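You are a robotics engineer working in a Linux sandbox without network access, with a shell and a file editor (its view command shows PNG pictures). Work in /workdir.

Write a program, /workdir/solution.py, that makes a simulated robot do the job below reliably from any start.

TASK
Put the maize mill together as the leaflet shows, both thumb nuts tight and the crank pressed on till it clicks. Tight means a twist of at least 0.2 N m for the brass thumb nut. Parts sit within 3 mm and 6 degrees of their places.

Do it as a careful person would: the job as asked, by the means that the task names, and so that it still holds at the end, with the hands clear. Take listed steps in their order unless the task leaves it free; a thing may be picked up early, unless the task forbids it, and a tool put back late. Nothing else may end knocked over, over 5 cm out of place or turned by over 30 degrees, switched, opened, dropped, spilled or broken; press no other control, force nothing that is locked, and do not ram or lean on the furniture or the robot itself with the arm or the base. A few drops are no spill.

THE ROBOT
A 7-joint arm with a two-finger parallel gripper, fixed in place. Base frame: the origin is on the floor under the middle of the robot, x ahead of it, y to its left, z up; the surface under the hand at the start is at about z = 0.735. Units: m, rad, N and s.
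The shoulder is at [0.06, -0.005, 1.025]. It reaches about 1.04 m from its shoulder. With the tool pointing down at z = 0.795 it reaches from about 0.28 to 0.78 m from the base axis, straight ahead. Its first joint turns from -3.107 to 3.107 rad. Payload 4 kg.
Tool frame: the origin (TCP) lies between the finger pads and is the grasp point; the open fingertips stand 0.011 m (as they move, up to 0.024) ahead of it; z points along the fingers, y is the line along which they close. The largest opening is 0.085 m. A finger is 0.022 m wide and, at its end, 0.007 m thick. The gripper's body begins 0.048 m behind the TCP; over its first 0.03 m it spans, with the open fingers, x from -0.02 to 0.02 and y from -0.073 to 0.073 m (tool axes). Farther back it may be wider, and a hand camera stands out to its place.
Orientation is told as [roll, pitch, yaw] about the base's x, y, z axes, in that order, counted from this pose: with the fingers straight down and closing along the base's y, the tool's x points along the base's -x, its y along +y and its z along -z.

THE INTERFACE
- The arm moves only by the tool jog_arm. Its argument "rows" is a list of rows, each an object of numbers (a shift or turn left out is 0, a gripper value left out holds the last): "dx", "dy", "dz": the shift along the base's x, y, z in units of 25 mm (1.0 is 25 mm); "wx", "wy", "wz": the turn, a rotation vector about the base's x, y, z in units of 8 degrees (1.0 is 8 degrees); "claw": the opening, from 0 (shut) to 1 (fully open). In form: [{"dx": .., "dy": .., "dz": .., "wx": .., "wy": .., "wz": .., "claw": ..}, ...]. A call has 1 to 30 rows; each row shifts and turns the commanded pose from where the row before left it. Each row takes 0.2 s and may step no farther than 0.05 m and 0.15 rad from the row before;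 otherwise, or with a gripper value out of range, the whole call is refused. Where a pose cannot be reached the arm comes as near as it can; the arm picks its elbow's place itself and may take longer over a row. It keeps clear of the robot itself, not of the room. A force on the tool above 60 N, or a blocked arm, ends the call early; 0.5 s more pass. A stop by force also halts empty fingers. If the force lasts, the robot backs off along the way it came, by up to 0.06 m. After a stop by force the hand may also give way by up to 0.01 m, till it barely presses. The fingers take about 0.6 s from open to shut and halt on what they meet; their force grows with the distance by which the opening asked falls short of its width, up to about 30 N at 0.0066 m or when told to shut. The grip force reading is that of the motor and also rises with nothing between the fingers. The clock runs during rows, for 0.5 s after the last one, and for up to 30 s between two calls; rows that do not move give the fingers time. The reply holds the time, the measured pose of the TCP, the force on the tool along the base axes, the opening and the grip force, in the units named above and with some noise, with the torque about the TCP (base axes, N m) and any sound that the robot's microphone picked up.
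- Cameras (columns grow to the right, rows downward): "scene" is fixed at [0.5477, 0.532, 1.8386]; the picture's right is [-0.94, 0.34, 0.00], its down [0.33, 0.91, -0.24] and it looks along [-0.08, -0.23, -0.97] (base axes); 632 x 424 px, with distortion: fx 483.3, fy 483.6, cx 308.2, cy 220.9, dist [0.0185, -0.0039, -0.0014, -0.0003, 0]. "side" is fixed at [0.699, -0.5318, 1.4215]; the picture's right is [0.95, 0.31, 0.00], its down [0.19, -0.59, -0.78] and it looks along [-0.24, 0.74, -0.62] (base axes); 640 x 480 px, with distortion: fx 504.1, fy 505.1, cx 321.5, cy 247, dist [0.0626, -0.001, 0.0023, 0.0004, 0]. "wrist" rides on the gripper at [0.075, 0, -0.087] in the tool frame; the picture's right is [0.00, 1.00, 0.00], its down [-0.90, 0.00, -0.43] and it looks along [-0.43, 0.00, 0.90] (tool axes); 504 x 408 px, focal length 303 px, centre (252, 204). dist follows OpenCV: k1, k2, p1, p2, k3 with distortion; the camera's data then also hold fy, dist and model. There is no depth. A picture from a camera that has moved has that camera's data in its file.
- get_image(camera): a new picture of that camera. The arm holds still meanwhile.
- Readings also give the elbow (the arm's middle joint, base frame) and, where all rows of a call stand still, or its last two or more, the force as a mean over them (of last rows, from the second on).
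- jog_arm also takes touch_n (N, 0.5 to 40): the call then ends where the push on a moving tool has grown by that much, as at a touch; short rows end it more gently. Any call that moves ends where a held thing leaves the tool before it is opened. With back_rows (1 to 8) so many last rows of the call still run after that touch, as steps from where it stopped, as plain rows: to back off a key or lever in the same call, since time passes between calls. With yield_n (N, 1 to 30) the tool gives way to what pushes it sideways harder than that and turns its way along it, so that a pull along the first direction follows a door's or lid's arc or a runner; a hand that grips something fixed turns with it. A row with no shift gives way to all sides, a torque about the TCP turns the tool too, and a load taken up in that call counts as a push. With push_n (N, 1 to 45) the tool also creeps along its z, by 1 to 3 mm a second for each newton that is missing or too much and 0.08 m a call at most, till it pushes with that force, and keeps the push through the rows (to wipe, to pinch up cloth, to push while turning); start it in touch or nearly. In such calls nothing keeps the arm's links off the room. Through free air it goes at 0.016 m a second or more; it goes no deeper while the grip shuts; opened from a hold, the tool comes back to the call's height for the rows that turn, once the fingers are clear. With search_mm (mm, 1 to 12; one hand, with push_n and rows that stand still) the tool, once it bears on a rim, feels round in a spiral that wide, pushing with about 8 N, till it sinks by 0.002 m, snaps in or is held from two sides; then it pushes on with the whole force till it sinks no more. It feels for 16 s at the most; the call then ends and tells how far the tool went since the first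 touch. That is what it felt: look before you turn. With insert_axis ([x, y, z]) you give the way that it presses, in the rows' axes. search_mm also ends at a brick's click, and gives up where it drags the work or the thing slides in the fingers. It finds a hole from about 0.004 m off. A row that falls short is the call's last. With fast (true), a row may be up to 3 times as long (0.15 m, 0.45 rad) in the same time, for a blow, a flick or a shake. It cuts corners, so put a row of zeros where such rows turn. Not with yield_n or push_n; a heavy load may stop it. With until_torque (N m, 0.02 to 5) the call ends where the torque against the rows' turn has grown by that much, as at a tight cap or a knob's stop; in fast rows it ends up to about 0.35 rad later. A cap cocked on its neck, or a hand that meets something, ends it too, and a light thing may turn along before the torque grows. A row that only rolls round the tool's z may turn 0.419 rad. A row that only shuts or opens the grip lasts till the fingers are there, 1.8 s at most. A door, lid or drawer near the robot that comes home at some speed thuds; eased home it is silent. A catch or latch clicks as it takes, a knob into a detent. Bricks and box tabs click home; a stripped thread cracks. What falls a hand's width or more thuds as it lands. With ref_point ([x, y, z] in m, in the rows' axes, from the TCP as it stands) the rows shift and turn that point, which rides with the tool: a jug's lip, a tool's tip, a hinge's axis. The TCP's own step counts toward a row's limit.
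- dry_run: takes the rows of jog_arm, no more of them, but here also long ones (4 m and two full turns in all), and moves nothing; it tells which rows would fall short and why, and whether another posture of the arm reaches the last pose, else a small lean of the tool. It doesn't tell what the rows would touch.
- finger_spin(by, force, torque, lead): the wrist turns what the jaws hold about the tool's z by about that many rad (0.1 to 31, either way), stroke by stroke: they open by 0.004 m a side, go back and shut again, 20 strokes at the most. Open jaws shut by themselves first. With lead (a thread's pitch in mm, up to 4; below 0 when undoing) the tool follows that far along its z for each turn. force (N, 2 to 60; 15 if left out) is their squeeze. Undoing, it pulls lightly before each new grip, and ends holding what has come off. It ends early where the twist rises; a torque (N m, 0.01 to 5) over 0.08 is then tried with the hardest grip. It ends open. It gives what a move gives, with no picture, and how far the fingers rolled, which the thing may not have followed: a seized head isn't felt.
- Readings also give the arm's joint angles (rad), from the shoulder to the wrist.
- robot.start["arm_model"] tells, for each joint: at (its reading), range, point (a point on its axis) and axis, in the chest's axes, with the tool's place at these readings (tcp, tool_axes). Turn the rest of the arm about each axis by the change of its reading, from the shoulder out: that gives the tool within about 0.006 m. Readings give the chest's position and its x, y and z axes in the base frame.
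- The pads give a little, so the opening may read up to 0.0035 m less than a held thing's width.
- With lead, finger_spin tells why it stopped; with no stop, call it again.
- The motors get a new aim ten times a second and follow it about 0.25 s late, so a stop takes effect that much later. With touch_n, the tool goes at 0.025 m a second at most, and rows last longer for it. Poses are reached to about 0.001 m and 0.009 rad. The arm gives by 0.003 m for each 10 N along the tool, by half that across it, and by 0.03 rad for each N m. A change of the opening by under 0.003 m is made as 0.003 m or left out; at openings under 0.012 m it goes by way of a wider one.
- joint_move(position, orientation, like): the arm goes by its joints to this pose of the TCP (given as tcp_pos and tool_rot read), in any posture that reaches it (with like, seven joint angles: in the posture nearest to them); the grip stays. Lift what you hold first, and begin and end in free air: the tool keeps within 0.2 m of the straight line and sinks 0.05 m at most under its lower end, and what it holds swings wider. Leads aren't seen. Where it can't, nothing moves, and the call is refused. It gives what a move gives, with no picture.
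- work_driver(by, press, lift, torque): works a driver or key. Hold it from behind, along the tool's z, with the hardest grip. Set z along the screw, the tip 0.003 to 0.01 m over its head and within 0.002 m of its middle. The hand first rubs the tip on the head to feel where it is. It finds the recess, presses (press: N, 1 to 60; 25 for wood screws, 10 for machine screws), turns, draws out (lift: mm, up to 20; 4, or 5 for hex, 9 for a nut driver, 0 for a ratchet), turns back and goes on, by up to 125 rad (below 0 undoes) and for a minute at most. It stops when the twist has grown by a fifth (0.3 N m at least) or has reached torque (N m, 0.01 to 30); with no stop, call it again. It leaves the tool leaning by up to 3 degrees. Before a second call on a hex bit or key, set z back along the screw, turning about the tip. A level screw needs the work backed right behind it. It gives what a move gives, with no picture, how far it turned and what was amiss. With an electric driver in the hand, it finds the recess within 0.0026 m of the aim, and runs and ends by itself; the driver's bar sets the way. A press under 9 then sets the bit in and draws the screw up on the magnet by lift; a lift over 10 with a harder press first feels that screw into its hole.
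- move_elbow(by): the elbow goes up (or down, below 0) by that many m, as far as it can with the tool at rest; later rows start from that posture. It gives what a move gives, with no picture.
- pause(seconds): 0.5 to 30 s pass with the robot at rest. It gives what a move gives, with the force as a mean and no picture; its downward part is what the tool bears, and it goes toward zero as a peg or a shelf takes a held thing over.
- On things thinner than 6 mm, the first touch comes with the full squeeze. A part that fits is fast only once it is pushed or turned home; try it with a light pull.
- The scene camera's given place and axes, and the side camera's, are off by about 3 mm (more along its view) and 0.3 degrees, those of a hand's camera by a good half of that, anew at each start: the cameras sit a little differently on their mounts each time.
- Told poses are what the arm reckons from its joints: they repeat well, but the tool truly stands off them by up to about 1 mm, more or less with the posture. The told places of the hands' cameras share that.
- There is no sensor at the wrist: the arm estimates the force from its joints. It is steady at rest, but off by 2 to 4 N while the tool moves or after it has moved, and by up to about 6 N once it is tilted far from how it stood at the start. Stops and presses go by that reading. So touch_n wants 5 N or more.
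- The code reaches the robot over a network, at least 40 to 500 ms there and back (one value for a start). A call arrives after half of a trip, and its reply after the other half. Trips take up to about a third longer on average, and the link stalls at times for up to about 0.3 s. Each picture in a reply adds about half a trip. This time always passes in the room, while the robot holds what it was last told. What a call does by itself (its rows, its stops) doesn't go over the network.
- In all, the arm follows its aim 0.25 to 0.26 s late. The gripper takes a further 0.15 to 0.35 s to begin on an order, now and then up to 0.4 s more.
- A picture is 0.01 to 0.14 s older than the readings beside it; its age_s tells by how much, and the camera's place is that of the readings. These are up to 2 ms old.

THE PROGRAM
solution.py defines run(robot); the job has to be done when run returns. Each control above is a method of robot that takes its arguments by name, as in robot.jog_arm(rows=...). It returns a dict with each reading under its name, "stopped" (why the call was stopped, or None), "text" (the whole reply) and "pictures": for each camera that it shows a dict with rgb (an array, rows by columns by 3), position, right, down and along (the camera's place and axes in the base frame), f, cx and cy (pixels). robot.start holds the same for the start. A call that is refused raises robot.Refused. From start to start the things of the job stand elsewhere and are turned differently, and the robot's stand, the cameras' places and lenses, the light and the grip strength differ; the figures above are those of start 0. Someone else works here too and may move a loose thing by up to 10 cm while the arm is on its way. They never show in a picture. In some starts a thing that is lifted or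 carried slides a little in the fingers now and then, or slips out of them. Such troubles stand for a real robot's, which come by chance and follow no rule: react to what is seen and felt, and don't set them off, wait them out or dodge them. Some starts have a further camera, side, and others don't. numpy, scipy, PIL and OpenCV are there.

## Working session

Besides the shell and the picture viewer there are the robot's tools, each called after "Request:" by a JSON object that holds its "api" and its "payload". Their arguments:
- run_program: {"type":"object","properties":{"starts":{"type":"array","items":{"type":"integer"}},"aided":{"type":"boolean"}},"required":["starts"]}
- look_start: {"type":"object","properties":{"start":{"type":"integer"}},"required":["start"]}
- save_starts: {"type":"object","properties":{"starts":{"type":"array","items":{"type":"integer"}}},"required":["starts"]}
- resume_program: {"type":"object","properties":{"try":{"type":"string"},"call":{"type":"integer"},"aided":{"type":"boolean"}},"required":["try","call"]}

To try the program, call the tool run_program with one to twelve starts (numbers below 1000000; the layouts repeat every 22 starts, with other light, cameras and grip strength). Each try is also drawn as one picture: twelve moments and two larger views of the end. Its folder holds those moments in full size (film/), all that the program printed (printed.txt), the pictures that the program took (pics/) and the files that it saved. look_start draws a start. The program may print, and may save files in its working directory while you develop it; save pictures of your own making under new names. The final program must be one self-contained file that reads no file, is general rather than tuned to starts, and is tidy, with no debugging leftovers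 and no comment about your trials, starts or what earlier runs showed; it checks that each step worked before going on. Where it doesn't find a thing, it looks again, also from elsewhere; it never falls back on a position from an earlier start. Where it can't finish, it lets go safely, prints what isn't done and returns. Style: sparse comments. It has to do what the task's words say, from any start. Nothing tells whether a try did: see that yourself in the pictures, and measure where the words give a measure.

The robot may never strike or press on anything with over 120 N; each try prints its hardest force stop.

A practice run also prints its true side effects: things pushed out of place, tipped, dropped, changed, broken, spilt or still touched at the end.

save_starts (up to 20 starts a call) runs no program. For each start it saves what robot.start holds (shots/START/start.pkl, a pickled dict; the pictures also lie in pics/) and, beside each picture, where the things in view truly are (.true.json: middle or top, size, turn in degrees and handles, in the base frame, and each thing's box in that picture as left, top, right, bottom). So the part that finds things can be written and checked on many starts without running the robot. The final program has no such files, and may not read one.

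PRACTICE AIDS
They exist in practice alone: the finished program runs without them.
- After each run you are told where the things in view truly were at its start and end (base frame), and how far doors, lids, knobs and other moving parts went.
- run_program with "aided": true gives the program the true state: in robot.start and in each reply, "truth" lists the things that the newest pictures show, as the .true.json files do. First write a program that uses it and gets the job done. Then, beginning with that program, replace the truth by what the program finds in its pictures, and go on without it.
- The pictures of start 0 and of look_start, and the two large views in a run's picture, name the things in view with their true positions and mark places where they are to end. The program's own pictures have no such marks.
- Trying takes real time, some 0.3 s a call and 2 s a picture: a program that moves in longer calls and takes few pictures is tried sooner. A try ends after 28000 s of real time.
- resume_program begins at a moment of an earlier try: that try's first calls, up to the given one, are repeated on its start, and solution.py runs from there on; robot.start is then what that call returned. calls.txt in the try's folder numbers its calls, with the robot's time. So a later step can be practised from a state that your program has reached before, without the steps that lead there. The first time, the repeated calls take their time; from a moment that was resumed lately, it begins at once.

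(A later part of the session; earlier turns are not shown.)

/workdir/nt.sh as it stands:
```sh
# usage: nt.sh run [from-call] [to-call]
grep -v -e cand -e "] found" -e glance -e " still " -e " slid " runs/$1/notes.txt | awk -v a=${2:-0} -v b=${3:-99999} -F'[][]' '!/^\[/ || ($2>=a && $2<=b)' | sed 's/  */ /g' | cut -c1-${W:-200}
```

View /workdir/runs/009_start10/film.png

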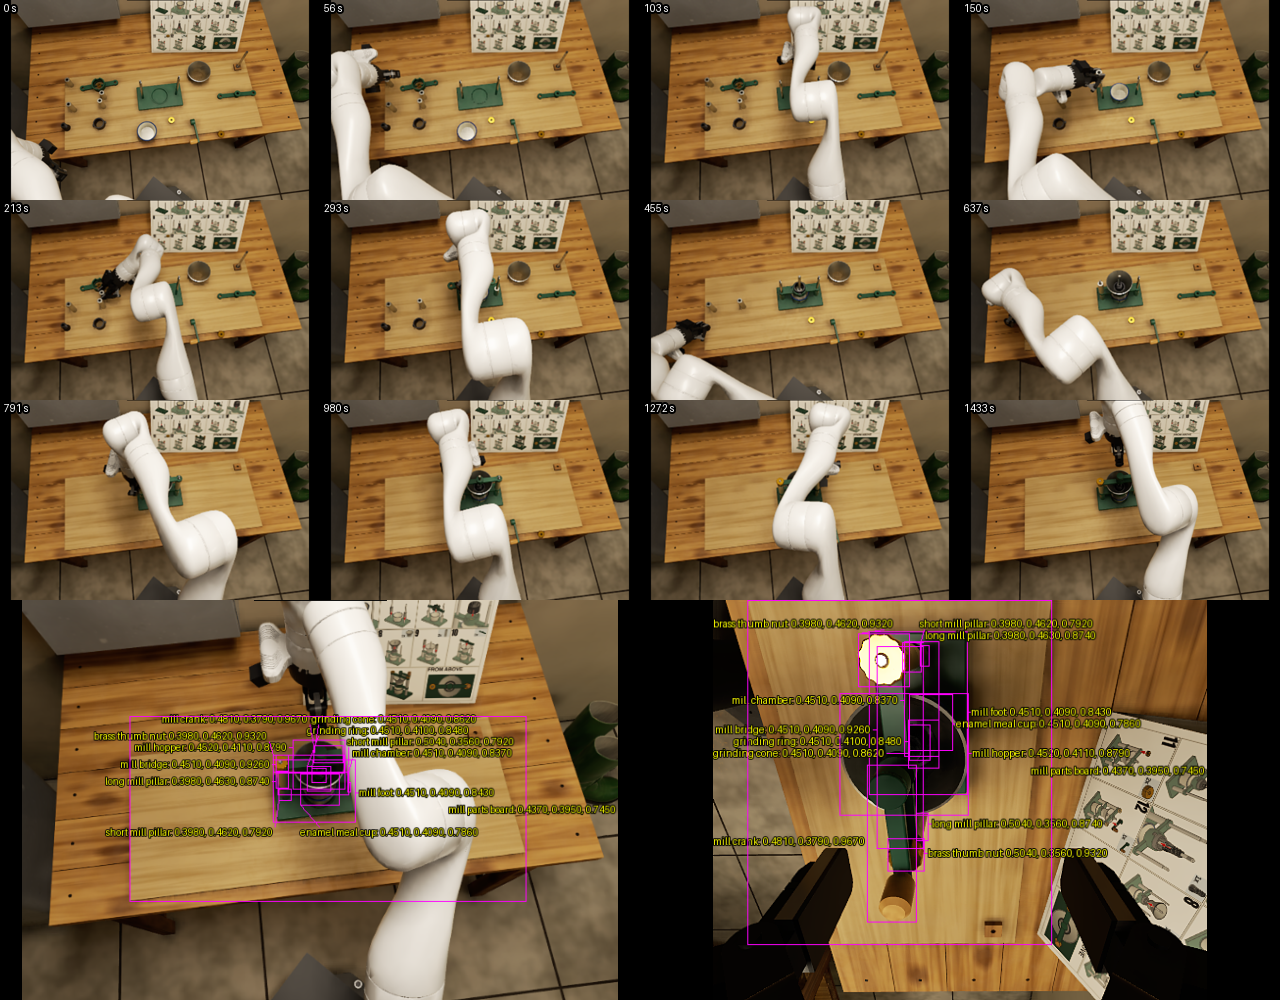

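Request:
{"api": "run_program", "payload": {"starts": [44,45,46,47,48,49,50,51,52,53,54,55]}}

```text
start 44: the program ran to its end; ended at 1437 s after 618 calls; force stops 0; side effects: none; picture: runs/010_start44/film.png
truly, at the start (base frame, m): mill foot middle [0.471, 0.282, 0.843], turned -129.0 degrees; enamel meal cup middle [0.342, 0.45, 0.769], turned -60.0 degrees; mill chamber middle [0.292, 0.614, 0.758], turned -167.0 degrees; grinding ring middle [0.1, 0.39, 0.759], turned 88.0 degrees; mill spindle middle [0.768, 0.098, 0.813], turned -45.0 degrees; grinding cone middle [0.037, 0.502, 0.769], turned -25.0 degrees; mill hopper middle [0.619, 0.21, 0.772], turned -45.0 degrees; mill bridge middle [0.602, 0.079, 0.755], turned -48.0 degrees; short mill pillar middle [0.356, 0.136, 0.775], turned -60.0 degrees; long mill pillar middle [0.228, 0.461, 0.785], turned -45.0 degrees; short mill pillar middle [0.136, 0.605, 0.775], turned -92.0 degrees; long mill pillar middle [0.135, 0.553, 0.785], turned -45.0 degrees; mill crank middle [0.63, -0.09, 0.756], turned 53.0 degrees; brass thumb nut middle [0.319, 0.215, 0.751], turned 139.0 degrees; brass thumb nut middle [0.261, 0.207, 0.751], turned 48.0 degrees; mill parts board middle [0.406, 0.279, 0.745], turned -45.0 degrees
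truly, at the end (base frame, m): mill foot middle [0.471, 0.282, 0.843], turned -129.0 degrees; enamel meal cup middle [0.471, 0.282, 0.786], turned -20.0 degrees; mill chamber middle [0.472, 0.283, 0.837], turned 51.0 degrees; grinding ring middle [0.472, 0.283, 0.848], turned 51.0 degrees; mill spindle middle [0.471, 0.283, 0.892], turned 7.0 degrees; grinding cone middle [0.471, 0.284, 0.862], turned -49.0 degrees; mill hopper middle [0.472, 0.282, 0.879], turned -39.0 degrees; mill bridge middle [0.471, 0.283, 0.926], turned 51.0 degrees; short mill pillar middle [0.424, 0.224, 0.792], turned -120.0 degrees; long mill pillar middle [0.518, 0.34, 0.874], turned -69.0 degrees; short mill pillar middle [0.518, 0.341, 0.792], turned -132.0 degrees; long mill pillar middle [0.424, 0.224, 0.874], turned -69.0 degrees; mill crank middle [0.63, -0.09, 0.756], turned 53.0 degrees; brass thumb nut middle [0.424, 0.224, 0.932], turned 93.0 degrees; brass thumb nut middle [0.518, 0.341, 0.932], turned 76.0 degrees; meter cupboard door middle [0.417, 0.77, 1.18], turned to 0.0 degrees (shut 0.0, open 105.0)
truly, parts that move: meter cupboard door turns from 0 (shut) to 105 (open) degrees: 0 at the start, 0 to 0 on the way, 0 at the end
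Not done: the crank cannot be gripped

start 45: the program ran to its end; ended at 1514 s after 644 calls; force stops 0; side effects: none; picture: runs/010_start45/film.png
truly, at the start (base frame, m): mill foot middle [0.512, 0.136, 0.843], turned -177.0 degrees; enamel meal cup middle [0.403, 0.281, 0.769], turned 37.0 degrees; mill chamber middle [0.677, 0.465, 0.758], turned -111.0 degrees; grinding ring middle [0.413, 0.418, 0.759], turned 119.0 degrees; mill spindle middle [0.663, -0.265, 0.813], turned -90.0 degrees; grinding cone middle [0.397, 0.5, 0.769], turned -153.0 degrees; mill hopper middle [0.659, -0.046, 0.772], turned -147.0 degrees; mill bridge middle [0.533, -0.16, 0.755], turned -93.0 degrees; short mill pillar middle [0.37, 0.162, 0.775], turned -164.0 degrees; long mill pillar middle [0.543, 0.375, 0.785], turned -90.0 degrees; short mill pillar middle [0.596, 0.234, 0.775], turned 58.0 degrees; long mill pillar middle [0.543, 0.505, 0.785], turned -90.0 degrees; mill crank middle [0.548, -0.326, 0.752], turned -9.0 degrees; brass thumb nut middle [0.454, 0.003, 0.751], turned 149.0 degrees; brass thumb nut middle [0.379, -0.214, 0.751], turned -23.0 degrees; mill parts board middle [0.538, 0.12, 0.745], turned -90.0 degrees
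truly, at the end (base frame, m): mill foot middle [0.512, 0.136, 0.843], turned -177.0 degrees; enamel meal cup middle [0.512, 0.136, 0.786], turned 52.0 degrees; mill chamber middle [0.513, 0.136, 0.837], turned -177.0 degrees; grinding ring middle [0.512, 0.137, 0.848], turned 3.0 degrees; mill spindle middle [0.512, 0.137, 0.902], turned -49.0 degrees; grinding cone middle [0.511, 0.137, 0.872], turned -20.0 degrees; mill hopper middle [0.512, 0.137, 0.879], turned -129.0 degrees; mill bridge middle [0.512, 0.136, 0.926], turned 3.0 degrees; short mill pillar middle [0.437, 0.131, 0.792], turned -116.0 degrees; long mill pillar middle [0.437, 0.131, 0.874], turned -132.0 degrees; short mill pillar middle [0.588, 0.14, 0.792], turned -150.0 degrees; long mill pillar middle [0.587, 0.14, 0.874], turned -132.0 degrees; mill crank middle [0.555, 0.133, 0.976], turned -1.0 degrees; brass thumb nut middle [0.587, 0.14, 0.932], turned 128.0 degrees; brass thumb nut middle [0.437, 0.132, 0.932], turned 49.0 degrees; mill parts board middle [0.538, 0.12, 0.745], turned -90.0 degrees
truly, parts that move: meter cupboard door turns from 0 (shut) to 105 (open) degrees: 0 at the start, 0 to 0 on the way, 0 at the end
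Not done: the arm was stopped on its way

start 46: the program ran to its end; ended at 504 s after 206 calls; force stops 0; side effects: none; picture: runs/010_start46/film.png
truly, at the start (base frame, m): mill foot middle [0.322, 0.409, 0.843], turned -57.0 degrees; enamel meal cup middle [0.102, 0.441, 0.769], turned -81.0 degrees; mill chamber middle [0.269, 0.753, 0.757], turned 63.0 degrees; grinding ring middle [0.024, 0.535, 0.759], turned 45.0 degrees; mill spindle middle [0.692, 0.246, 0.813], turned -45.0 degrees; grinding cone middle [0.006, 0.605, 0.769], turned 122.0 degrees; mill hopper middle [0.462, 0.262, 0.772], turned 45.0 degrees; mill bridge middle [0.57, 0.174, 0.755], turned -164.0 degrees; short mill pillar middle [0.078, 0.84, 0.745], turned -140.0 degrees; long mill pillar middle [0.154, 0.614, 0.785], turned -45.0 degrees; short mill pillar middle [-0.034, 0.723, 0.745], turned -131.0 degrees; long mill pillar middle [0.062, 0.706, 0.785], turned -45.0 degrees; mill crank middle [0.27, 0.24, 0.753], turned -57.0 degrees; brass thumb nut middle [0.592, 0.061, 0.742], turned 44.0 degrees; brass thumb nut middle [0.639, 0.327, 0.751], turned 149.0 degrees; mill parts board middle [0.331, 0.43, 0.745], turned -45.0 degrees
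truly, at the end (base frame, m): mill foot middle [0.322, 0.409, 0.843], turned -57.0 degrees; enamel meal cup middle [0.323, 0.409, 0.786], turned -111.0 degrees; mill chamber middle [0.269, 0.753, 0.757], turned 63.0 degrees; grinding ring middle [0.024, 0.535, 0.759], turned 45.0 degrees; mill spindle middle [0.692, 0.246, 0.813], turned -45.0 degrees; grinding cone middle [0.006, 0.605, 0.769], turned 122.0 degrees; mill hopper middle [0.462, 0.262, 0.772], turned 45.0 degrees; mill bridge middle [0.57, 0.174, 0.755], turned -164.0 degrees; short mill pillar middle [0.078, 0.84, 0.745], turned -140.0 degrees; long mill pillar middle [0.154, 0.614, 0.785], turned -45.0 degrees; short mill pillar middle [-0.034, 0.723, 0.745], turned -131.0 degrees; long mill pillar middle [0.062, 0.706, 0.785], turned -45.0 degrees; mill crank middle [0.27, 0.24, 0.753], turned -57.0 degrees; brass thumb nut middle [0.592, 0.061, 0.742], turned 44.0 degrees; brass thumb nut middle [0.639, 0.327, 0.751], turned 149.0 degrees; meter cupboard door middle [0.347, 0.912, 1.18], turned to 0.0 degrees (shut 0.0, open 105.0)
truly, parts that move: meter cupboard door turns from 0 (shut) to 105 (open) degrees: 0 at the start, 0 to 0 on the way, 0 at the end
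Not done: the short pillar cannot be gripped

start 47: the program ran to its end; ended at 1521 s after 683 calls; force stops 0; side effects: none; picture: runs/010_start47/film.png
truly, at the start (base frame, m): mill foot middle [0.58, 0.084, 0.843], turned -140.0 degrees; enamel meal cup middle [0.454, 0.254, 0.769], turned -14.0 degrees; mill chamber middle [0.748, 0.381, 0.758], turned 15.0 degrees; grinding ring middle [0.447, 0.357, 0.759], turned 51.0 degrees; mill spindle middle [0.716, -0.333, 0.813], turned -91.0 degrees; grinding cone middle [0.495, 0.484, 0.769], turned -71.0 degrees; mill hopper middle [0.706, -0.251, 0.772], turned 174.0 degrees; mill bridge middle [0.588, -0.225, 0.755], turned -94.0 degrees; short mill pillar middle [0.737, 0.066, 0.775], turned -83.0 degrees; long mill pillar middle [0.608, 0.309, 0.785], turned -91.0 degrees; short mill pillar middle [0.611, 0.251, 0.775], turned -101.0 degrees; long mill pillar middle [0.611, 0.439, 0.785], turned -91.0 degrees; mill crank middle [0.483, -0.327, 0.756], turned 134.0 degrees; brass thumb nut middle [0.419, -0.134, 0.748], turned 178.0 degrees; brass thumb nut middle [0.501, -0.226, 0.751], turned -123.0 degrees; mill parts board middle [0.598, 0.055, 0.745], turned -91.0 degrees
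truly, at the end (base frame, m): mill foot middle [0.58, 0.084, 0.843], turned -140.0 degrees; enamel meal cup middle [0.58, 0.084, 0.786], turned -67.0 degrees; mill chamber middle [0.579, 0.084, 0.837], turned 40.0 degrees; grinding ring middle [0.58, 0.084, 0.848], turned 40.0 degrees; mill spindle middle [0.58, 0.085, 0.892], turned -16.0 degrees; grinding cone middle [0.58, 0.085, 0.862], turned -91.0 degrees; mill hopper middle [0.58, 0.084, 0.879], turned -129.0 degrees; mill bridge middle [0.579, 0.084, 0.926], turned 40.0 degrees; short mill pillar middle [0.523, 0.037, 0.792], turned -87.0 degrees; long mill pillar middle [0.522, 0.036, 0.874], turned -81.0 degrees; short mill pillar middle [0.638, 0.132, 0.792], turned 134.0 degrees; long mill pillar middle [0.637, 0.132, 0.874], turned -95.0 degrees; mill crank middle [0.608, 0.114, 0.968], turned 45.0 degrees; brass thumb nut middle [0.638, 0.132, 0.932], turned 124.0 degrees; brass thumb nut middle [0.522, 0.036, 0.932], turned -71.0 degrees; mill parts board middle [0.598, 0.055, 0.745], turned -91.0 degrees
truly, parts that move: meter cupboard door turns from 0 (shut) to 105 (open) degrees: 0 at the start, 0 to 0 on the way, 0 at the end

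start 48: the program ran to its end; ended at 284 s after 167 calls; force stops 0; side effects: none; picture: runs/010_start48/film.png
truly, at the start (base frame, m): mill foot middle [0.475, 0.422, 0.843], turned -135.0 degrees; enamel meal cup middle [0.246, 0.412, 0.769], turned -72.0 degrees; mill chamber middle [0.313, 0.739, 0.758], turned -6.0 degrees; grinding ring middle [0.131, 0.528, 0.759], turned -86.0 degrees; mill spindle middle [0.762, 0.246, 0.813], turned -45.0 degrees; grinding cone middle [0.028, 0.634, 0.769], turned 93.0 degrees; mill hopper middle [0.614, 0.359, 0.772], turned -45.0 degrees; mill bridge middle [0.65, 0.233, 0.755], turned 30.0 degrees; short mill pillar middle [0.056, 0.719, 0.766], turned 138.0 degrees; long mill pillar middle [0.225, 0.614, 0.785], turned -45.0 degrees; short mill pillar middle [0.143, 0.762, 0.775], turned 81.0 degrees; long mill pillar middle [0.133, 0.706, 0.785], turned -45.0 degrees; mill crank middle [0.535, 0.128, 0.756], turned -77.0 degrees; brass thumb nut middle [0.363, 0.559, 0.751], turned 23.0 degrees; brass thumb nut middle [0.368, 0.332, 0.751], turned -169.0 degrees; mill parts board middle [0.402, 0.43, 0.745], turned -45.0 degrees
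truly, at the end (base frame, m): mill foot middle [0.475, 0.422, 0.843], turned -135.0 degrees; enamel meal cup middle [0.475, 0.422, 0.786], turned -155.0 degrees; mill chamber middle [0.313, 0.739, 0.758], turned -6.0 degrees; grinding ring middle [0.131, 0.528, 0.759], turned -86.0 degrees; mill spindle middle [0.762, 0.246, 0.813], turned -45.0 degrees; grinding cone middle [0.028, 0.634, 0.769], turned 93.0 degrees; mill hopper middle [0.614, 0.359, 0.772], turned -45.0 degrees; mill bridge middle [0.65, 0.233, 0.755], turned 30.0 degrees; short mill pillar middle [0.422, 0.369, 0.792], turned 107.0 degrees; long mill pillar middle [0.225, 0.614, 0.785], turned -45.0 degrees; short mill pillar middle [0.143, 0.762, 0.775], turned 81.0 degrees; long mill pillar middle [0.133, 0.706, 0.785], turned -45.0 degrees; mill crank middle [0.535, 0.128, 0.756], turned -77.0 degrees; brass thumb nut middle [0.363, 0.559, 0.751], turned 23.0 degrees; brass thumb nut middle [0.368, 0.332, 0.751], turned -169.0 degrees; meter cupboard door middle [0.417, 0.912, 1.18], turned to 0.0 degrees (shut 0.0, open 105.0)
truly, parts that move: meter cupboard door turns from 0 (shut) to 105 (open) degrees: 0 at the start, 0 to 0 on the way, 0 at the end
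Not done: the short pillar cannot be gripped

start 49: the program ran to its end; ended at 1371 s after 641 calls; force stops 0; side effects: none; picture: runs/010_start49/film.png
truly, at the start (base frame, m): mill foot middle [0.535, -0.014, 0.843], turned 90.0 degrees; enamel meal cup middle [0.709, 0.051, 0.769], turned -174.0 degrees; mill chamber middle [0.687, 0.315, 0.758], turned 161.0 degrees; grinding ring middle [0.458, 0.238, 0.759], turned 81.0 degrees; mill spindle middle [0.657, -0.42, 0.813], turned -91.0 degrees; grinding cone middle [0.438, 0.393, 0.769], turned -27.0 degrees; mill hopper middle [0.637, -0.234, 0.772], turned -91.0 degrees; mill bridge middle [0.527, -0.363, 0.755], turned -152.0 degrees; short mill pillar middle [0.477, 0.158, 0.775], turned 17.0 degrees; long mill pillar middle [0.553, 0.223, 0.785], turned -91.0 degrees; short mill pillar middle [0.627, -0.011, 0.775], turned 86.0 degrees; long mill pillar middle [0.556, 0.353, 0.785], turned -91.0 degrees; mill crank middle [0.348, -0.029, 0.756], turned 84.0 degrees; brass thumb nut middle [0.402, -0.445, 0.751], turned -97.0 degrees; brass thumb nut middle [0.396, -0.256, 0.751], turned -59.0 degrees
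truly, at the end (base frame, m): mill foot middle [0.535, -0.014, 0.843], turned 90.0 degrees; enamel meal cup middle [0.535, -0.013, 0.786], turned 83.0 degrees; mill chamber middle [0.535, -0.013, 0.837], turned 91.0 degrees; grinding ring middle [0.536, -0.013, 0.848], turned 90.0 degrees; mill spindle middle [0.535, -0.013, 0.892], turned -104.0 degrees; grinding cone middle [0.536, -0.013, 0.862], turned 35.0 degrees; mill hopper middle [0.537, -0.012, 0.879], turned -104.0 degrees; mill bridge middle [0.535, -0.013, 0.926], turned 90.0 degrees; short mill pillar middle [0.535, 0.061, 0.792], turned 3.0 degrees; long mill pillar middle [0.534, 0.062, 0.874], turned -30.0 degrees; short mill pillar middle [0.536, -0.088, 0.792], turned -106.0 degrees; long mill pillar middle [0.535, -0.088, 0.874], turned 150.0 degrees; mill crank middle [0.535, -0.055, 0.968], turned -90.0 degrees; brass thumb nut middle [0.534, 0.061, 0.932], turned -34.0 degrees; brass thumb nut middle [0.535, -0.089, 0.932], turned -124.0 degrees; mill parts board middle [0.542, -0.032, 0.745], turned -91.0 degrees
truly, parts that move: meter cupboard door turns from 0 (shut) to 105 (open) degrees: 0 at the start, 0 to 0 on the way, 0 at the end

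start 50: the program ran to its end; ended at 1268 s after 754 calls; force stops 0; side effects: none; picture: runs/010_start50/film.png
truly, at the start (base frame, m): mill foot middle [0.469, 0.021, 0.843], turned -128.0 degrees; enamel meal cup middle [0.633, 0.106, 0.769], turned 95.0 degrees; mill chamber middle [0.723, 0.313, 0.757], turned 160.0 degrees; grinding ring middle [0.384, 0.303, 0.759], turned 103.0 degrees; mill spindle middle [0.663, -0.365, 0.813], turned -90.0 degrees; grinding cone middle [0.378, 0.437, 0.769], turned 92.0 degrees; mill hopper middle [0.677, -0.047, 0.772], turned 179.0 degrees; mill bridge middle [0.569, -0.272, 0.755], turned -8.0 degrees; short mill pillar middle [0.354, 0.388, 0.766], turned 74.0 degrees; long mill pillar middle [0.543, 0.275, 0.785], turned -90.0 degrees; short mill pillar middle [0.374, 0.186, 0.775], turned 26.0 degrees; long mill pillar middle [0.543, 0.405, 0.785], turned -90.0 degrees; mill crank middle [0.575, -0.146, 0.756], turned 10.0 degrees; brass thumb nut middle [0.358, -0.139, 0.744], turned -87.0 degrees; brass thumb nut middle [0.697, -0.262, 0.751], turned 158.0 degrees; mill parts board middle [0.538, 0.02, 0.745], turned -90.0 degrees
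truly, at the end (base frame, m): mill foot middle [0.469, 0.021, 0.843], turned -128.0 degrees; enamel meal cup middle [0.469, 0.02, 0.786], turned 117.0 degrees; mill chamber middle [0.47, 0.021, 0.837], turned 52.0 degrees; grinding ring middle [0.47, 0.021, 0.848], turned 52.0 degrees; mill spindle middle [0.469, 0.02, 0.892], turned -8.0 degrees; grinding cone middle [0.47, 0.02, 0.862], turned 142.0 degrees; mill hopper middle [0.469, 0.02, 0.879], turned -162.0 degrees; mill bridge middle [0.469, 0.02, 0.926], turned 52.0 degrees; short mill pillar middle [0.515, 0.08, 0.792], turned -174.0 degrees; long mill pillar middle [0.423, -0.039, 0.874], turned -68.0 degrees; short mill pillar middle [0.423, -0.038, 0.792], turned 170.0 degrees; long mill pillar middle [0.515, 0.079, 0.874], turned -83.0 degrees; mill crank middle [0.575, -0.146, 0.756], turned 10.0 degrees; brass thumb nut middle [0.423, -0.038, 0.932], turned -19.0 degrees; brass thumb nut middle [0.697, -0.262, 0.751], turned 158.0 degrees; meter cupboard door middle [0.89, 0.349, 1.18], turned to 0.0 degrees (shut 0.0, open 105.0)
truly, parts that move: meter cupboard door turns from 0 (shut) to 105 (open) degrees: 0 at the start, 0 to 0 on the way, 0 at the end
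Not done: the nut cannot be gripped

start 51: the program ran to its end; ended at 1452 s after 729 calls; force stops 0; side effects: none; picture: runs/010_start51/film.png
truly, at the start (base frame, m): mill foot middle [0.396, 0.384, 0.843], turned -45.0 degrees; enamel meal cup middle [0.177, 0.434, 0.769], turned -45.0 degrees; mill chamber middle [0.271, 0.696, 0.758], turned 176.0 degrees; grinding ring middle [0.114, 0.498, 0.759], turned -20.0 degrees; mill spindle middle [0.742, 0.184, 0.813], turned -45.0 degrees; grinding cone middle [0.023, 0.518, 0.769], turned -151.0 degrees; mill hopper middle [0.643, 0.263, 0.772], turned 55.0 degrees; mill bridge middle [0.576, 0.167, 0.755], turned -48.0 degrees; short mill pillar middle [0.307, 0.217, 0.775], turned 99.0 degrees; long mill pillar middle [0.206, 0.554, 0.785], turned -45.0 degrees; short mill pillar middle [0.316, 0.576, 0.775], turned 174.0 degrees; long mill pillar middle [0.115, 0.647, 0.785], turned -45.0 degrees; mill crank middle [0.438, 0.101, 0.753], turned -97.0 degrees; brass thumb nut middle [0.724, 0.133, 0.751], turned -79.0 degrees; brass thumb nut middle [0.383, 0.278, 0.751], turned 146.0 degrees; mill parts board middle [0.382, 0.37, 0.745], turned -45.0 degrees
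truly, at the end (base frame, m): mill foot middle [0.396, 0.384, 0.843], turned -45.0 degrees; enamel meal cup middle [0.397, 0.384, 0.786], turned -49.0 degrees; mill chamber middle [0.396, 0.384, 0.837], turned 135.0 degrees; grinding ring middle [0.396, 0.383, 0.848], turned -45.0 degrees; mill spindle middle [0.397, 0.384, 0.892], turned 30.0 degrees; grinding cone middle [0.397, 0.384, 0.862], turned 44.0 degrees; mill hopper middle [0.396, 0.383, 0.879], turned 100.0 degrees; mill bridge middle [0.396, 0.384, 0.926], turned 135.0 degrees; short mill pillar middle [0.344, 0.437, 0.792], turned -72.0 degrees; long mill pillar middle [0.343, 0.437, 0.874], turned 15.0 degrees; short mill pillar middle [0.449, 0.331, 0.792], turned 151.0 degrees; long mill pillar middle [0.449, 0.331, 0.874], turned 180.0 degrees; mill crank middle [0.437, 0.101, 0.753], turned -98.0 degrees; brass thumb nut middle [0.344, 0.437, 0.932], turned 99.0 degrees; brass thumb nut middle [0.449, 0.33, 0.932], turned -161.0 degrees; meter cupboard door middle [0.417, 0.841, 1.18], turned to 0.0 degrees (shut 0.0, open 105.0)
truly, parts that move: meter cupboard door turns from 0 (shut) to 105 (open) degrees: 0 at the start, 0 to 0 on the way, 0 at the end
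Not done: the crank cannot be gripped

start 52: the program ran to its end; ended at 1433 s after 732 calls; force stops 0; side effects: none; picture: runs/010_start52/film.png
truly, at the start (base frame, m): mill foot middle [0.442, 0.418, 0.843], turned -45.0 degrees; enamel meal cup middle [0.195, 0.416, 0.769], turned -34.0 degrees; mill chamber middle [0.257, 0.76, 0.758], turned 33.0 degrees; grinding ring middle [0.161, 0.533, 0.759], turned -20.0 degrees; mill spindle middle [0.787, 0.217, 0.813], turned -45.0 degrees; grinding cone middle [0.067, 0.566, 0.769], turned 53.0 degrees; mill hopper middle [0.584, 0.293, 0.772], turned -61.0 degrees; mill bridge middle [0.668, 0.147, 0.755], turned -40.0 degrees; short mill pillar middle [0.357, 0.291, 0.775], turned -60.0 degrees; long mill pillar middle [0.253, 0.589, 0.785], turned -45.0 degrees; short mill pillar middle [0.281, 0.36, 0.775], turned 117.0 degrees; long mill pillar middle [0.162, 0.682, 0.785], turned -45.0 degrees; mill crank middle [0.557, 0.128, 0.756], turned 162.0 degrees; brass thumb nut middle [0.754, 0.248, 0.751], turned 173.0 degrees; brass thumb nut middle [0.475, 0.256, 0.751], turned 163.0 degrees; mill parts board middle [0.428, 0.404, 0.745], turned -45.0 degrees
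truly, at the end (base frame, m): mill foot middle [0.442, 0.418, 0.843], turned -45.0 degrees; enamel meal cup middle [0.443, 0.418, 0.786], turned -35.0 degrees; mill chamber middle [0.442, 0.418, 0.837], turned -45.0 degrees; grinding ring middle [0.442, 0.418, 0.848], turned -45.0 degrees; mill spindle middle [0.442, 0.417, 0.892], turned -15.0 degrees; grinding cone middle [0.442, 0.417, 0.862], turned 102.0 degrees; mill hopper middle [0.442, 0.418, 0.879], turned -76.0 degrees; mill bridge middle [0.443, 0.417, 0.926], turned 135.0 degrees; short mill pillar middle [0.495, 0.365, 0.792], turned 135.0 degrees; long mill pillar middle [0.39, 0.471, 0.874], turned 15.0 degrees; short mill pillar middle [0.39, 0.471, 0.792], turned 148.0 degrees; long mill pillar middle [0.496, 0.364, 0.874], turned -15.0 degrees; mill crank middle [0.557, 0.128, 0.756], turned 162.0 degrees; brass thumb nut middle [0.495, 0.364, 0.932], turned -154.0 degrees; brass thumb nut middle [0.39, 0.471, 0.932], turned -113.0 degrees; meter cupboard door middle [0.453, 0.876, 1.18], turned to 0.0 degrees (shut 0.0, open 105.0)
truly, parts that move: meter cupboard door turns from 0 (shut) to 105 (open) degrees: 0 at the start, 0 to 0 on the way, 0 at the end
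Not done: the crank cannot be gripped

start 53: the program ran to its end; ended at 465 s after 252 calls; force stops 0; side effects: none; picture: runs/010_start53/film.png
truly, at the start (base frame, m): mill foot middle [0.412, 0.433, 0.843], turned -42.0 degrees; enamel meal cup middle [0.381, 0.278, 0.769], turned -164.0 degrees; mill chamber middle [0.356, 0.748, 0.757], turned -16.0 degrees; grinding ring middle [0.178, 0.529, 0.759], turned -20.0 degrees; mill spindle middle [0.808, 0.221, 0.813], turned -45.0 degrees; grinding cone middle [0.058, 0.593, 0.769], turned 102.0 degrees; mill hopper middle [0.619, 0.373, 0.772], turned -134.0 degrees; mill bridge middle [0.709, 0.136, 0.755], turned -84.0 degrees; short mill pillar middle [0.052, 0.515, 0.766], turned -147.0 degrees; long mill pillar middle [0.269, 0.586, 0.785], turned -45.0 degrees; short mill pillar middle [0.443, 0.636, 0.775], turned -168.0 degrees; long mill pillar middle [0.177, 0.678, 0.785], turned -45.0 degrees; mill crank middle [0.584, 0.264, 0.756], turned -48.0 degrees; brass thumb nut middle [0.65, 0.019, 0.751], turned 136.0 degrees; brass thumb nut middle [0.559, 0.499, 0.751], turned 168.0 degrees; mill parts board middle [0.447, 0.403, 0.745], turned -45.0 degrees
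truly, at the end (base frame, m): mill foot middle [0.412, 0.433, 0.843], turned -42.0 degrees; enamel meal cup middle [0.412, 0.433, 0.786], turned 147.0 degrees; mill chamber middle [0.356, 0.748, 0.757], turned -16.0 degrees; grinding ring middle [0.178, 0.529, 0.759], turned -20.0 degrees; mill spindle middle [0.808, 0.221, 0.813], turned -45.0 degrees; grinding cone middle [0.058, 0.593, 0.769], turned 102.0 degrees; mill hopper middle [0.619, 0.373, 0.772], turned -134.0 degrees; mill bridge middle [0.709, 0.136, 0.755], turned -84.0 degrees; short mill pillar middle [0.356, 0.483, 0.792], turned -159.0 degrees; long mill pillar middle [0.269, 0.586, 0.785], turned -45.0 degrees; short mill pillar middle [0.467, 0.383, 0.792], turned -138.0 degrees; long mill pillar middle [0.177, 0.678, 0.785], turned -45.0 degrees; mill crank middle [0.584, 0.264, 0.756], turned -48.0 degrees; brass thumb nut middle [0.65, 0.019, 0.751], turned 136.0 degrees; brass thumb nut middle [0.559, 0.499, 0.751], turned 168.0 degrees; meter cupboard door middle [0.453, 0.876, 1.18], turned to 0.0 degrees (shut 0.0, open 105.0)
truly, parts that move: meter cupboard door turns from 0 (shut) to 105 (open) degrees: 0 at the start, 0 to 0 on the way, 0 at the end
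Not done: the chamber cannot be gripped

start 54: the program ran to its end; ended at 1372 s after 682 calls; force stops 0; side effects: none; picture: runs/010_start54/film.png
truly, at the start (base frame, m): mill foot middle [0.451, 0.409, 0.843], turned -45.0 degrees; enamel meal cup middle [0.286, 0.346, 0.769], turned 112.0 degrees; mill chamber middle [0.324, 0.663, 0.758], turned -41.0 degrees; grinding ring middle [0.189, 0.535, 0.759], turned 55.0 degrees; mill spindle middle [0.798, 0.211, 0.813], turned -45.0 degrees; grinding cone middle [0.089, 0.639, 0.769], turned -118.0 degrees; mill hopper middle [0.642, 0.332, 0.772], turned -112.0 degrees; mill bridge middle [0.675, 0.139, 0.755], turned -46.0 degrees; short mill pillar middle [0.296, 0.605, 0.775], turned 126.0 degrees; long mill pillar middle [0.26, 0.578, 0.785], turned -45.0 degrees; short mill pillar middle [0.247, 0.767, 0.775], turned 24.0 degrees; long mill pillar middle [0.168, 0.67, 0.785], turned -45.0 degrees; mill crank middle [0.41, 0.198, 0.752], turned -130.0 degrees; brass thumb nut middle [0.395, 0.299, 0.751], turned 102.0 degrees; brass thumb nut middle [0.48, 0.095, 0.744], turned -22.0 degrees; mill parts board middle [0.437, 0.395, 0.745], turned -45.0 degrees
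truly, at the end (base frame, m): mill foot middle [0.451, 0.409, 0.843], turned -45.0 degrees; enamel meal cup middle [0.451, 0.408, 0.786], turned 108.0 degrees; mill chamber middle [0.452, 0.409, 0.837], turned -45.0 degrees; grinding ring middle [0.452, 0.41, 0.848], turned 135.0 degrees; mill spindle middle [0.452, 0.41, 0.892], turned -15.0 degrees; grinding cone middle [0.452, 0.409, 0.862], turned -104.0 degrees; mill hopper middle [0.453, 0.409, 0.879], turned -126.0 degrees; mill bridge middle [0.452, 0.409, 0.926], turned 135.0 degrees; short mill pillar middle [0.505, 0.356, 0.792], turned 96.0 degrees; long mill pillar middle [0.399, 0.462, 0.874], turned 19.0 degrees; short mill pillar middle [0.399, 0.462, 0.792], turned -109.0 degrees; long mill pillar middle [0.505, 0.356, 0.874], turned -30.0 degrees; mill crank middle [0.423, 0.439, 0.968], turned 135.0 degrees; brass thumb nut middle [0.398, 0.462, 0.932], turned -125.0 degrees; brass thumb nut middle [0.504, 0.356, 0.932], turned -95.0 degrees; mill parts board middle [0.437, 0.395, 0.745], turned -45.0 degrees
truly, parts that move: meter cupboard door turns from 0 (shut) to 105 (open) degrees: 0 at the start, 0 to 0 on the way, 0 at the end

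start 55: the program ran to its end; ended at 1253 s after 633 calls; force stops 0; side effects: none; picture: runs/010_start55/film.png
truly, at the start (base frame, m): mill foot middle [0.447, 0.477, 0.843], turned -44.0 degrees; enamel meal cup middle [0.225, 0.487, 0.769], turned -61.0 degrees; mill chamber middle [0.293, 0.746, 0.758], turned 123.0 degrees; grinding ring middle [0.15, 0.598, 0.759], turned 48.0 degrees; mill spindle middle [0.798, 0.287, 0.813], turned -44.0 degrees; grinding cone middle [0.068, 0.678, 0.769], turned -82.0 degrees; mill hopper middle [0.676, 0.369, 0.772], turned 33.0 degrees; mill bridge middle [0.662, 0.231, 0.755], turned -34.0 degrees; short mill pillar middle [0.353, 0.439, 0.775], turned -84.0 degrees; long mill pillar middle [0.252, 0.642, 0.785], turned -44.0 degrees; short mill pillar middle [0.41, 0.627, 0.775], turned 66.0 degrees; long mill pillar middle [0.158, 0.732, 0.785], turned -44.0 degrees; mill crank middle [0.617, 0.106, 0.756], turned 82.0 degrees; brass thumb nut middle [0.526, 0.151, 0.751], turned 43.0 degrees; brass thumb nut middle [0.527, 0.286, 0.751], turned 10.0 degrees; mill parts board middle [0.434, 0.462, 0.745], turned -44.0 degrees
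truly, at the end (base frame, m): mill foot middle [0.447, 0.477, 0.843], turned -44.0 degrees; enamel meal cup middle [0.449, 0.477, 0.786], turned 58.0 degrees; mill chamber middle [0.448, 0.477, 0.837], turned 136.0 degrees; grinding ring middle [0.448, 0.477, 0.848], turned -44.0 degrees; mill spindle middle [0.448, 0.477, 0.892], turned 47.0 degrees; grinding cone middle [0.448, 0.477, 0.862], turned -58.0 degrees; mill hopper middle [0.448, 0.477, 0.879], turned 33.0 degrees; mill bridge middle [0.448, 0.476, 0.926], turned -43.0 degrees; short mill pillar middle [0.393, 0.529, 0.792], turned -61.0 degrees; long mill pillar middle [0.393, 0.528, 0.874], turned 16.0 degrees; short mill pillar middle [0.502, 0.425, 0.792], turned 167.0 degrees; long mill pillar middle [0.502, 0.424, 0.874], turned 2.0 degrees; mill crank middle [0.617, 0.106, 0.756], turned 82.0 degrees; brass thumb nut middle [0.393, 0.529, 0.932], turned -170.0 degrees; brass thumb nut middle [0.502, 0.425, 0.932], turned -68.0 degrees; meter cupboard door middle [0.453, 0.947, 1.18], turned to 0.0 degrees (shut 0.0, open 105.0)
truly, parts that move: meter cupboard door turns from 0 (shut) to 105 (open) degrees: 0 at the start, 0 to 0 on the way, 0 at the end
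Not done: the crank cannot be gripped
```

```bash
cd /workdir; for s in 44 45 46 47 48 49 50 51 52 53 54 55; do echo "== $s"; grep -E 'TROUBLE|GIVEN|SLID|SOUND|PLAN .* False|searched|pressed|\] cpu|Traceback' runs/010_start$s/notes.txt | sed 's/  */ /g' | cut -c1-110; done
```

```text
== 44
[551] TROUBLE the crank cannot be gripped
[574] TROUBLE the crank cannot be gripped
[596] TROUBLE the crank cannot be gripped
[618] TROUBLE the crank cannot be gripped
[618] GIVEN UP the crank cannot be gripped
[618] cpu 121.65
== 45
[564] PLAN crank 0 False 9.01 lean 60.00 from [ 0.55 -0.33 0.75] 94.21
[578] SLID crank 1 22.30
[603] SLID crank 1 25.50
[615] pressed 12 975.00 False
[616] pressed 17 974.80 False
[617] pressed 22 973.30 False
[618] pressed 27 966.80 False
[637] SOUND ['heard: snap']
[637] pressed 20 986.69 True
[642] TROUBLE the arm was stopped on its way
[642] GIVEN UP the arm was stopped on its way
[644] cpu 117.50
== 46
[63] TROUBLE the short pillar cannot be gripped
[110] TROUBLE the short pillar cannot be gripped
[158] TROUBLE the short pillar cannot be gripped
[206] TROUBLE the short pillar cannot be gripped
[206] GIVEN UP the short pillar cannot be gripped
[206] cpu 75.21
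== 47
[408] SLID long pillar 1 20.40
[410] SLID long pillar 1 20.40
[515] TROUBLE no nut is to be seen
[537] PLAN nut 1 False 9.99 lean 45.00 from [ 0.42 -0.13 0.75] 55.75
[557] SLID nut 1 26.80
[606] PLAN crank 0 False 9.43 lean 60.00 from [ 0.48 -0.33 0.75] 93.50
[625] SLID crank 1 23.20
[651] SLID crank 1 25.60
[664] pressed 12 974.21 False
[665] pressed 17 974.01 False
[666] pressed 22 969.71 False
[667] SOUND ['heard: snap']
[667] pressed 27 964.91 True
[683] cpu 127.84
== 48
[100] TROUBLE the short pillar cannot be gripped
[123] TROUBLE the short pillar cannot be gripped
[145] TROUBLE the short pillar cannot be gripped
[167] TROUBLE the short pillar cannot be gripped
[167] GIVEN UP the short pillar cannot be gripped
[167] cpu 45.59
== 49
[567] PLAN crank 0 False 4.73 lean 0.26 from [ 0.35 -0.03 0.76] 0.00
[606] SLID crank 1 25.60
[623] pressed 12 974.43 False
[624] pressed 17 974.23 False
[625] pressed 22 974.03 False
[626] SOUND ['heard: snap']
[626] pressed 27 972.43 True
[641] cpu 154.69
== 50
[173] TROUBLE the chamber slipped out of the fingers
[349] SOUND ['heard: thud']
[349] TROUBLE the cone slipped out of the fingers
[395] SLID cone 3 21.10
[525] SLID long pillar 1 20.50
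[588] PLAN nut -1 False 8.91 lean 30.00 from [ 0.36 -0.14 0.74] 27.16
[624] TROUBLE the nut slipped out of the fingers
[688] TROUBLE the nut cannot be gripped
[710] TROUBLE the nut cannot be gripped
[732] TROUBLE the nut cannot be gripped
[754] TROUBLE the nut cannot be gripped
[754] GIVEN UP the nut cannot be gripped
[754] cpu 146.30
== 51
[75] SLID short pillar 1 21.70
[460] TROUBLE the bridge slipped out of the fingers
[529] PLAN nut -1 False 8.42 lean 15.00 from [0.72 0.13 0.75] 4.16
[595] PLAN nut 1 False 8.67 lean 15.00 from [0.38 0.28 0.75] 0.00
[663] TROUBLE the crank cannot be gripped
[685] TROUBLE the crank cannot be gripped
[707] TROUBLE the crank cannot be gripped
[729] TROUBLE the crank cannot be gripped
[729] GIVEN UP the crank cannot be gripped
[729] cpu 146.12
== 52
[288] TROUBLE the cone is not in the fingers
[576] TROUBLE the arm was stopped while lining up
[601] PLAN nut 1 False 8.11 lean 15.00 from [0.75 0.25 0.75] 0.02
[666] TROUBLE the crank cannot be gripped
[688] TROUBLE the crank cannot be gripped
[710] TROUBLE the crank cannot be gripped
[732] TROUBLE the crank cannot be gripped
[732] GIVEN UP the crank cannot be gripped
[732] cpu 131.32
== 53
[121] TROUBLE the short pillar slipped out of the fingers
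[186] TROUBLE the chamber cannot be gripped
[208] TROUBLE the chamber cannot be gripped
[230] TROUBLE the chamber cannot be gripped
[252] TROUBLE the chamber cannot be gripped
[252] GIVEN UP the chamber cannot be gripped
[252] cpu 52.32
== 54
[536] PLAN nut 1 False 8.31 lean 15.00 from [0.48 0.1 0.74] 24.40
[609] PLAN crank 0 False 10.26 lean 60.00 from [0.41 0.2 0.75] 91.85
[648] SLID crank 1 25.60
[664] pressed 12 973.17 False
[665] pressed 17 972.87 False
[666] SOUND ['heard: snap']
[666] pressed 22 971.87 True
[682] cpu 131.77
== 55
[567] TROUBLE the crank cannot be gripped
[589] TROUBLE the crank cannot be gripped
[611] TROUBLE the crank cannot be gripped
[633] TROUBLE the crank cannot be gripped
[633] GIVEN UP the crank cannot be gripped
[633] cpu 103.81
```

```bash
cd /workdir; grep -n STEP runs/010_start45/notes.txt | sed 's/  */ /g' | tr '\n' ';'; echo; a=$(grep 'STEP 5 ' runs/010_start45/notes.txt | awk -F'[][]' '{print $2}'); b=$(grep 'STEP 7 ' runs/010_start45/notes.txt | awk -F'[][]' '{print $2}'); W=170 sh nt.sh 010_start45 $a $b; W=170 sh nt.sh 010_start45 605
```

```text
76:[22] STEP 0 clock 68.10 cpu 29.98;107:[61] STEP 1 clock 126.80 cpu 34.35;141:[103] STEP 2 clock 207.50 cpu 40.60;175:[142] STEP 3 clock 284.90 cpu 44.49;203:[185] STEP 4 clock 359.00 cpu 50.02;235:[228] STEP 5 clock 432.60 cpu 57.76;267:[267] STEP 6 clock 499.40 cpu 64.62;301:[313] STEP 7 clock 581.10 cpu 70.09;334:[358] STEP 8 clock 652.90 cpu 73.92;364:[399] STEP 9 clock 736.50 cpu 90.85;392:[441] STEP 10 clock 812.00 cpu 99.04;422:[480] STEP 11 clock 875.90 cpu 103.86;453:[521] STEP 12 clock 1124.40 cpu 108.34;484:[564] STEP 13 clock 1373.50 cpu 111.67;
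[228] STEP 5 clock 432.60 cpu 57.76
[228] PLAN spindle 0 True 4.61 lean 0.26 from [ 0.66 -0.26 0.81] 0.00
[233] #81 measure spindle 0.83 [0.83 0.88] 382 moved [ 0.9 -0.78 0.85 0.25 0.32 0. ]
[233] #82 flat spindle 0.83 [0.82 0.88] 384 moved [ 1.1 -0.92 0.51 0.13 0.15 0. ]
[238] settled 2 [ 0.37 0.09 -0.06] [-2.12 -2.87 -4.01]
[239] #83 measure spindle 0.84 [0.83 0.88 0.87] 572 moved [-0.22 0.13 0.28 0.13 0.18 0. ]
[239] #84 flat spindle 0.84 [0.82 0.88 0.87] 574 moved [-0.06 0.01 -0.02 0.03 0.03 0. ]
[240] settled 0 [ 0.18 -0.09 0.73] [0. 0. 0.]
[241] gripped spindle 9.90 10.00 42.90 [0.7 0.67 0.07]
[243] #87 hold spindle 0.72 [0.77] 140 moved [ 0.04 -0.14 0.1 0.06 -0.01 -0. ]
[250] #90 hold spindle 0.76 [0.75 0.79 0.78] 420 moved [ 0.15 -0.02 -0.08 0.03 0.06 0. ]
[252] #93 hold spindle 0.75 [0.78 0.76] 282 moved [ 0.1 0.07 -0.04 -0.02 0.03 0. ]
[252] #94 mill foot 0.83 [0.84 0.83 0.86 0.82] 1721 moved [-0.19 -0.03 0.03 0.02 0.04 0.05]
[252] #95 mill chamber 0.73 [0.77 0.72 0.72 0.7 ] 1590 moved [ 0.04 -0.11 0.01 -0.54 0.02 -0.07]
[253] settled 1 [ 0.13 0.29 -0.15] [ 1.57 -2.41 5.04]
[254] sink 83.00 True 83.05 [ 1.8 1.3 -0.9] [-0.22 0.3 -0.1 ] 9.90
[255] halted stopped in row 11: the force on the tool changed b [ 1.1 0.3 -0.1] [ 0.15 0.5 -0.22 1.57 0.12 1.09 -0.09] [-1.83 0.69 7.97]
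[255] sink 71.00 False 79.05 [ 1.1 0.3 -0.1] [-0.03 0.4 0.03] 9.90
[266] #96 mill foot 0.80 [0.8 0.82 0.81] 1616 moved [-0.08 0.03 0.14 -0. -0.03 -0.01]
[266] #97 mill spindle 0.78 [0.77 0.81 0.8 ] 566 moved [ 0.37 0.18 0.45 -0.07 0.42 -0.01]
[266] SEATED spindle 0.78 [-0.41 -0.06 0.45] [-0.03 -0.38 -0.01]
[267] STEP 6 clock 499.40 cpu 64.62
[267] PLAN cone 0 True 6.07 lean 35.00 from [0.4 0.5 0.77] 0.00
[272] #98 measure cone 0.74 [0.75 0.78] 310 moved [ 0.84 -0.67 0.65 0.04 0.16 -0. ]
[272] #99 flat cone 0.74 [0.75 0.77] 310 moved [ 0.99 -0.73 0.58 0. 0.02 -0. ]
[276] settled 1 [-0.81 0.42 0.02] [2.35 2.68 0.4 ]
[277] #100 measure cone 0.75 [0.75 0.77 0.78] 465 moved [-0.23 0.05 0.04 0.14 0.23 -0. ]
[277] #101 flat cone 0.75 [0.75 0.77 0.78] 465 moved [-0.1 -0.03 0.03 0.02 0.01 0. ]
[282] settled 3 [-0.69 0.07 -1.11] [0. 0. 0.]
[283] gripped cone 22.30 21.00 42.90 [ 1.45 0.28 -0.23]
[285] #104 hold cone 0.69 [0.73] 150 moved [ 0.05 0.04 -0.07 -0.01 0.02 0.06]
[293] #107 hold cone 0.75 [0.77 0.78 0.77] 447 moved [ 0.12 0.03 -0.13 -0.02 0.04 0.13]
[295] #110 hold cone 0.73 [0.77 0.75] 298 moved [ 0.05 0.01 -0.07 -0.01 0.02 0.06]
[295] #111 mill foot 0.77 [0.77 0.78 0.77 0.78] 1384 moved [ 0.22 -0.28 0.15 -0.05 -0.04 0.01]
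[295] #112 mill spindle 0.76 [0.78 0.76 0.74 0.79] 660 moved [ 0.16 0.32 -0.19 0.16 -0.21 -0. ]
[299] settled 3 [ 0.23 -0.51 0.33] [ 2.84 2.66 -4.12]
[300] sink 211.00 True 210.16 [ 0.5 -1.1 -1. ] [ 0.16 0.06 -0.27] 22.30
[301] sink 98.00 True 97.16 [ 0.9 0.8 -0.6] [ 0.01 0.04 -0.14] 22.30
[302] halted stopped in row 10: the force on the tool changed b [2. 0.5 0.2] [-0.2 0.62 -0.14 1.74 -0.64 0.99 -1.01] [-0.55 -1.46 6.45]
[302] sink 85.00 False 93.46 [2. 0.5 0.2] [0.12 0.18 0. ] 22.30
[312] #113 mill foot 0.70 [0.69 0.69 0.76] 1152 moved [ 0.05 0.19 -0.06 0.06 0.01 0.08]
[312] #114 mill cone 0.49 [0.48 0.54 0.5 ] 334 moved [ 0.78 -0.01 -0.06 -0.04 0.47 0. ]
[312] SEATED cone 0.49 [-0.06 -0.78 -0.06] [ 0.51 -0.04 0. ]
[313] STEP 7 clock 581.10 cpu 70.09
[313] PLAN hopper 0 True 2.75 lean 32.20 from [ 0.66 -0.05 0.77] 0.00
[610] #232 hold crank 0.57 [0.58 0.53 0.64] 486 moved [ 0.11 0.05 -0.16 0. 0.01 -0.08]
[612] #235 hold crank 0.63 [0.64 0.65] 324 moved [ 0.15 0.03 -0.1 0.04 0.03 -0.04]
[612] #236 mill foot 0.78 [0.8 0.77 0.79 0.81] 706 moved [ 1.9 0.35 0.18 0.01 -0.01 -0.13]
[612] #237 mill spindle 0.63 [0.65 0.73 0.62 0.64] 117 moved [-0.14 0.3 0.24 0.3 -0.18 -0. ]
[613] settled 1 [-0.27 0.24 -0.32] [-0.29 2.94 4.74]
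[614] halted stopped in row 21: the force on the tool changed b [1.1 0.4 0.1] [ 0.21 0.39 -0.11 1.61 0.04 1.05 -0.01] [-0.62 -1.5 8.05]
[614] sink 195.00 False 202.31 [1.1 0.4 0.1] [ 0.06 0.22 -0.13] 25.50
[615] jog_arm {'push_n': 12} [-2.22 -1.47 9.38] 25.50 ['ft_torque: [0.05, 0.37, -0.15]', 'grasp_force: 42.5']
[615] pressed 12 975.00 False
[616] jog_arm {'push_n': 17} [-3.97 -1.95 14.95] 25.50 ['ft_torque: [0.03, 0.41, -0.15]', 'grasp_force: 42.8']
[616] pressed 17 974.80 False
[617] jog_arm {'push_n': 22} [-5.33 -2.15 19.19] 25.50 ['ft_torque: [-0.35, 0.34, -0.16]', 'grasp_force: 42.5']
[617] pressed 22 973.30 False
[618] jog_arm {'push_n': 27} [-4.58 -1.26 21.27] 25.30 ['ft_torque: [-0.15, 0.38, -0.12]', 'grasp_force: 42.4']
[618] pressed 27 966.80 False
[619] eased 966.90 [-1.5 -0.16 13.22]
[620] eased 967.00 [-0.19 0.35 8.1 ]
[621] eased 967.00 [0.72 0.64 4.66]
[631] #238 mill foot 0.74 [0.8 0.77 0.67] 611 moved [-0. -0.02 0.56 0.03 -0.01 0.13]
[631] #239 mill crank 0.54 [0.61 0.5 0.56] 594 moved [0.5 0.12 2.57 1.22 1. 4.03]
[631] SEATED crank 0.54 [0.5 0.09 2.54] [1.29 0.92 4.03]
[635] settled 1 [-0.15 0.27 1.67] [-0.01 -3.16 -4.2 ]
[636] halted stopped in row 13: the force on the tool changed b [-0.4 -0.5 0. ] [ 0.22 0.44 -0.1 1.48 0.05 1.22 -0.01] [-1.19 -0.15 -2.44]
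[637] SOUND ['heard: snap']
[637] jog_arm {'push_n': 20} [-4.85 -1.88 15.58] 25.30 ['ft_torque: [-0.14, 0.38, -0.03]', 'grasp_force: 42.6', 'heard: snap']
[637] pressed 20 986.69 True
[638] eased 986.69 [-3.2 -1.45 12.34]
[639] eased 986.69 [-2.26 -1.08 7.17]
[640] eased 986.69 [-1.56 -0.87 3.75]
[642] halted stopped in row 3: the held thing left the tool; th [ 0.5 1. -0.5] [ 0.22 0.43 -0.1 1.45 0.04 1.27 -0.01] [ 1.1 0. -10.07]
[642] TROUBLE the arm was stopped on its way
[642] GIVEN UP the arm was stopped on its way
[644] cpu 117.50
```

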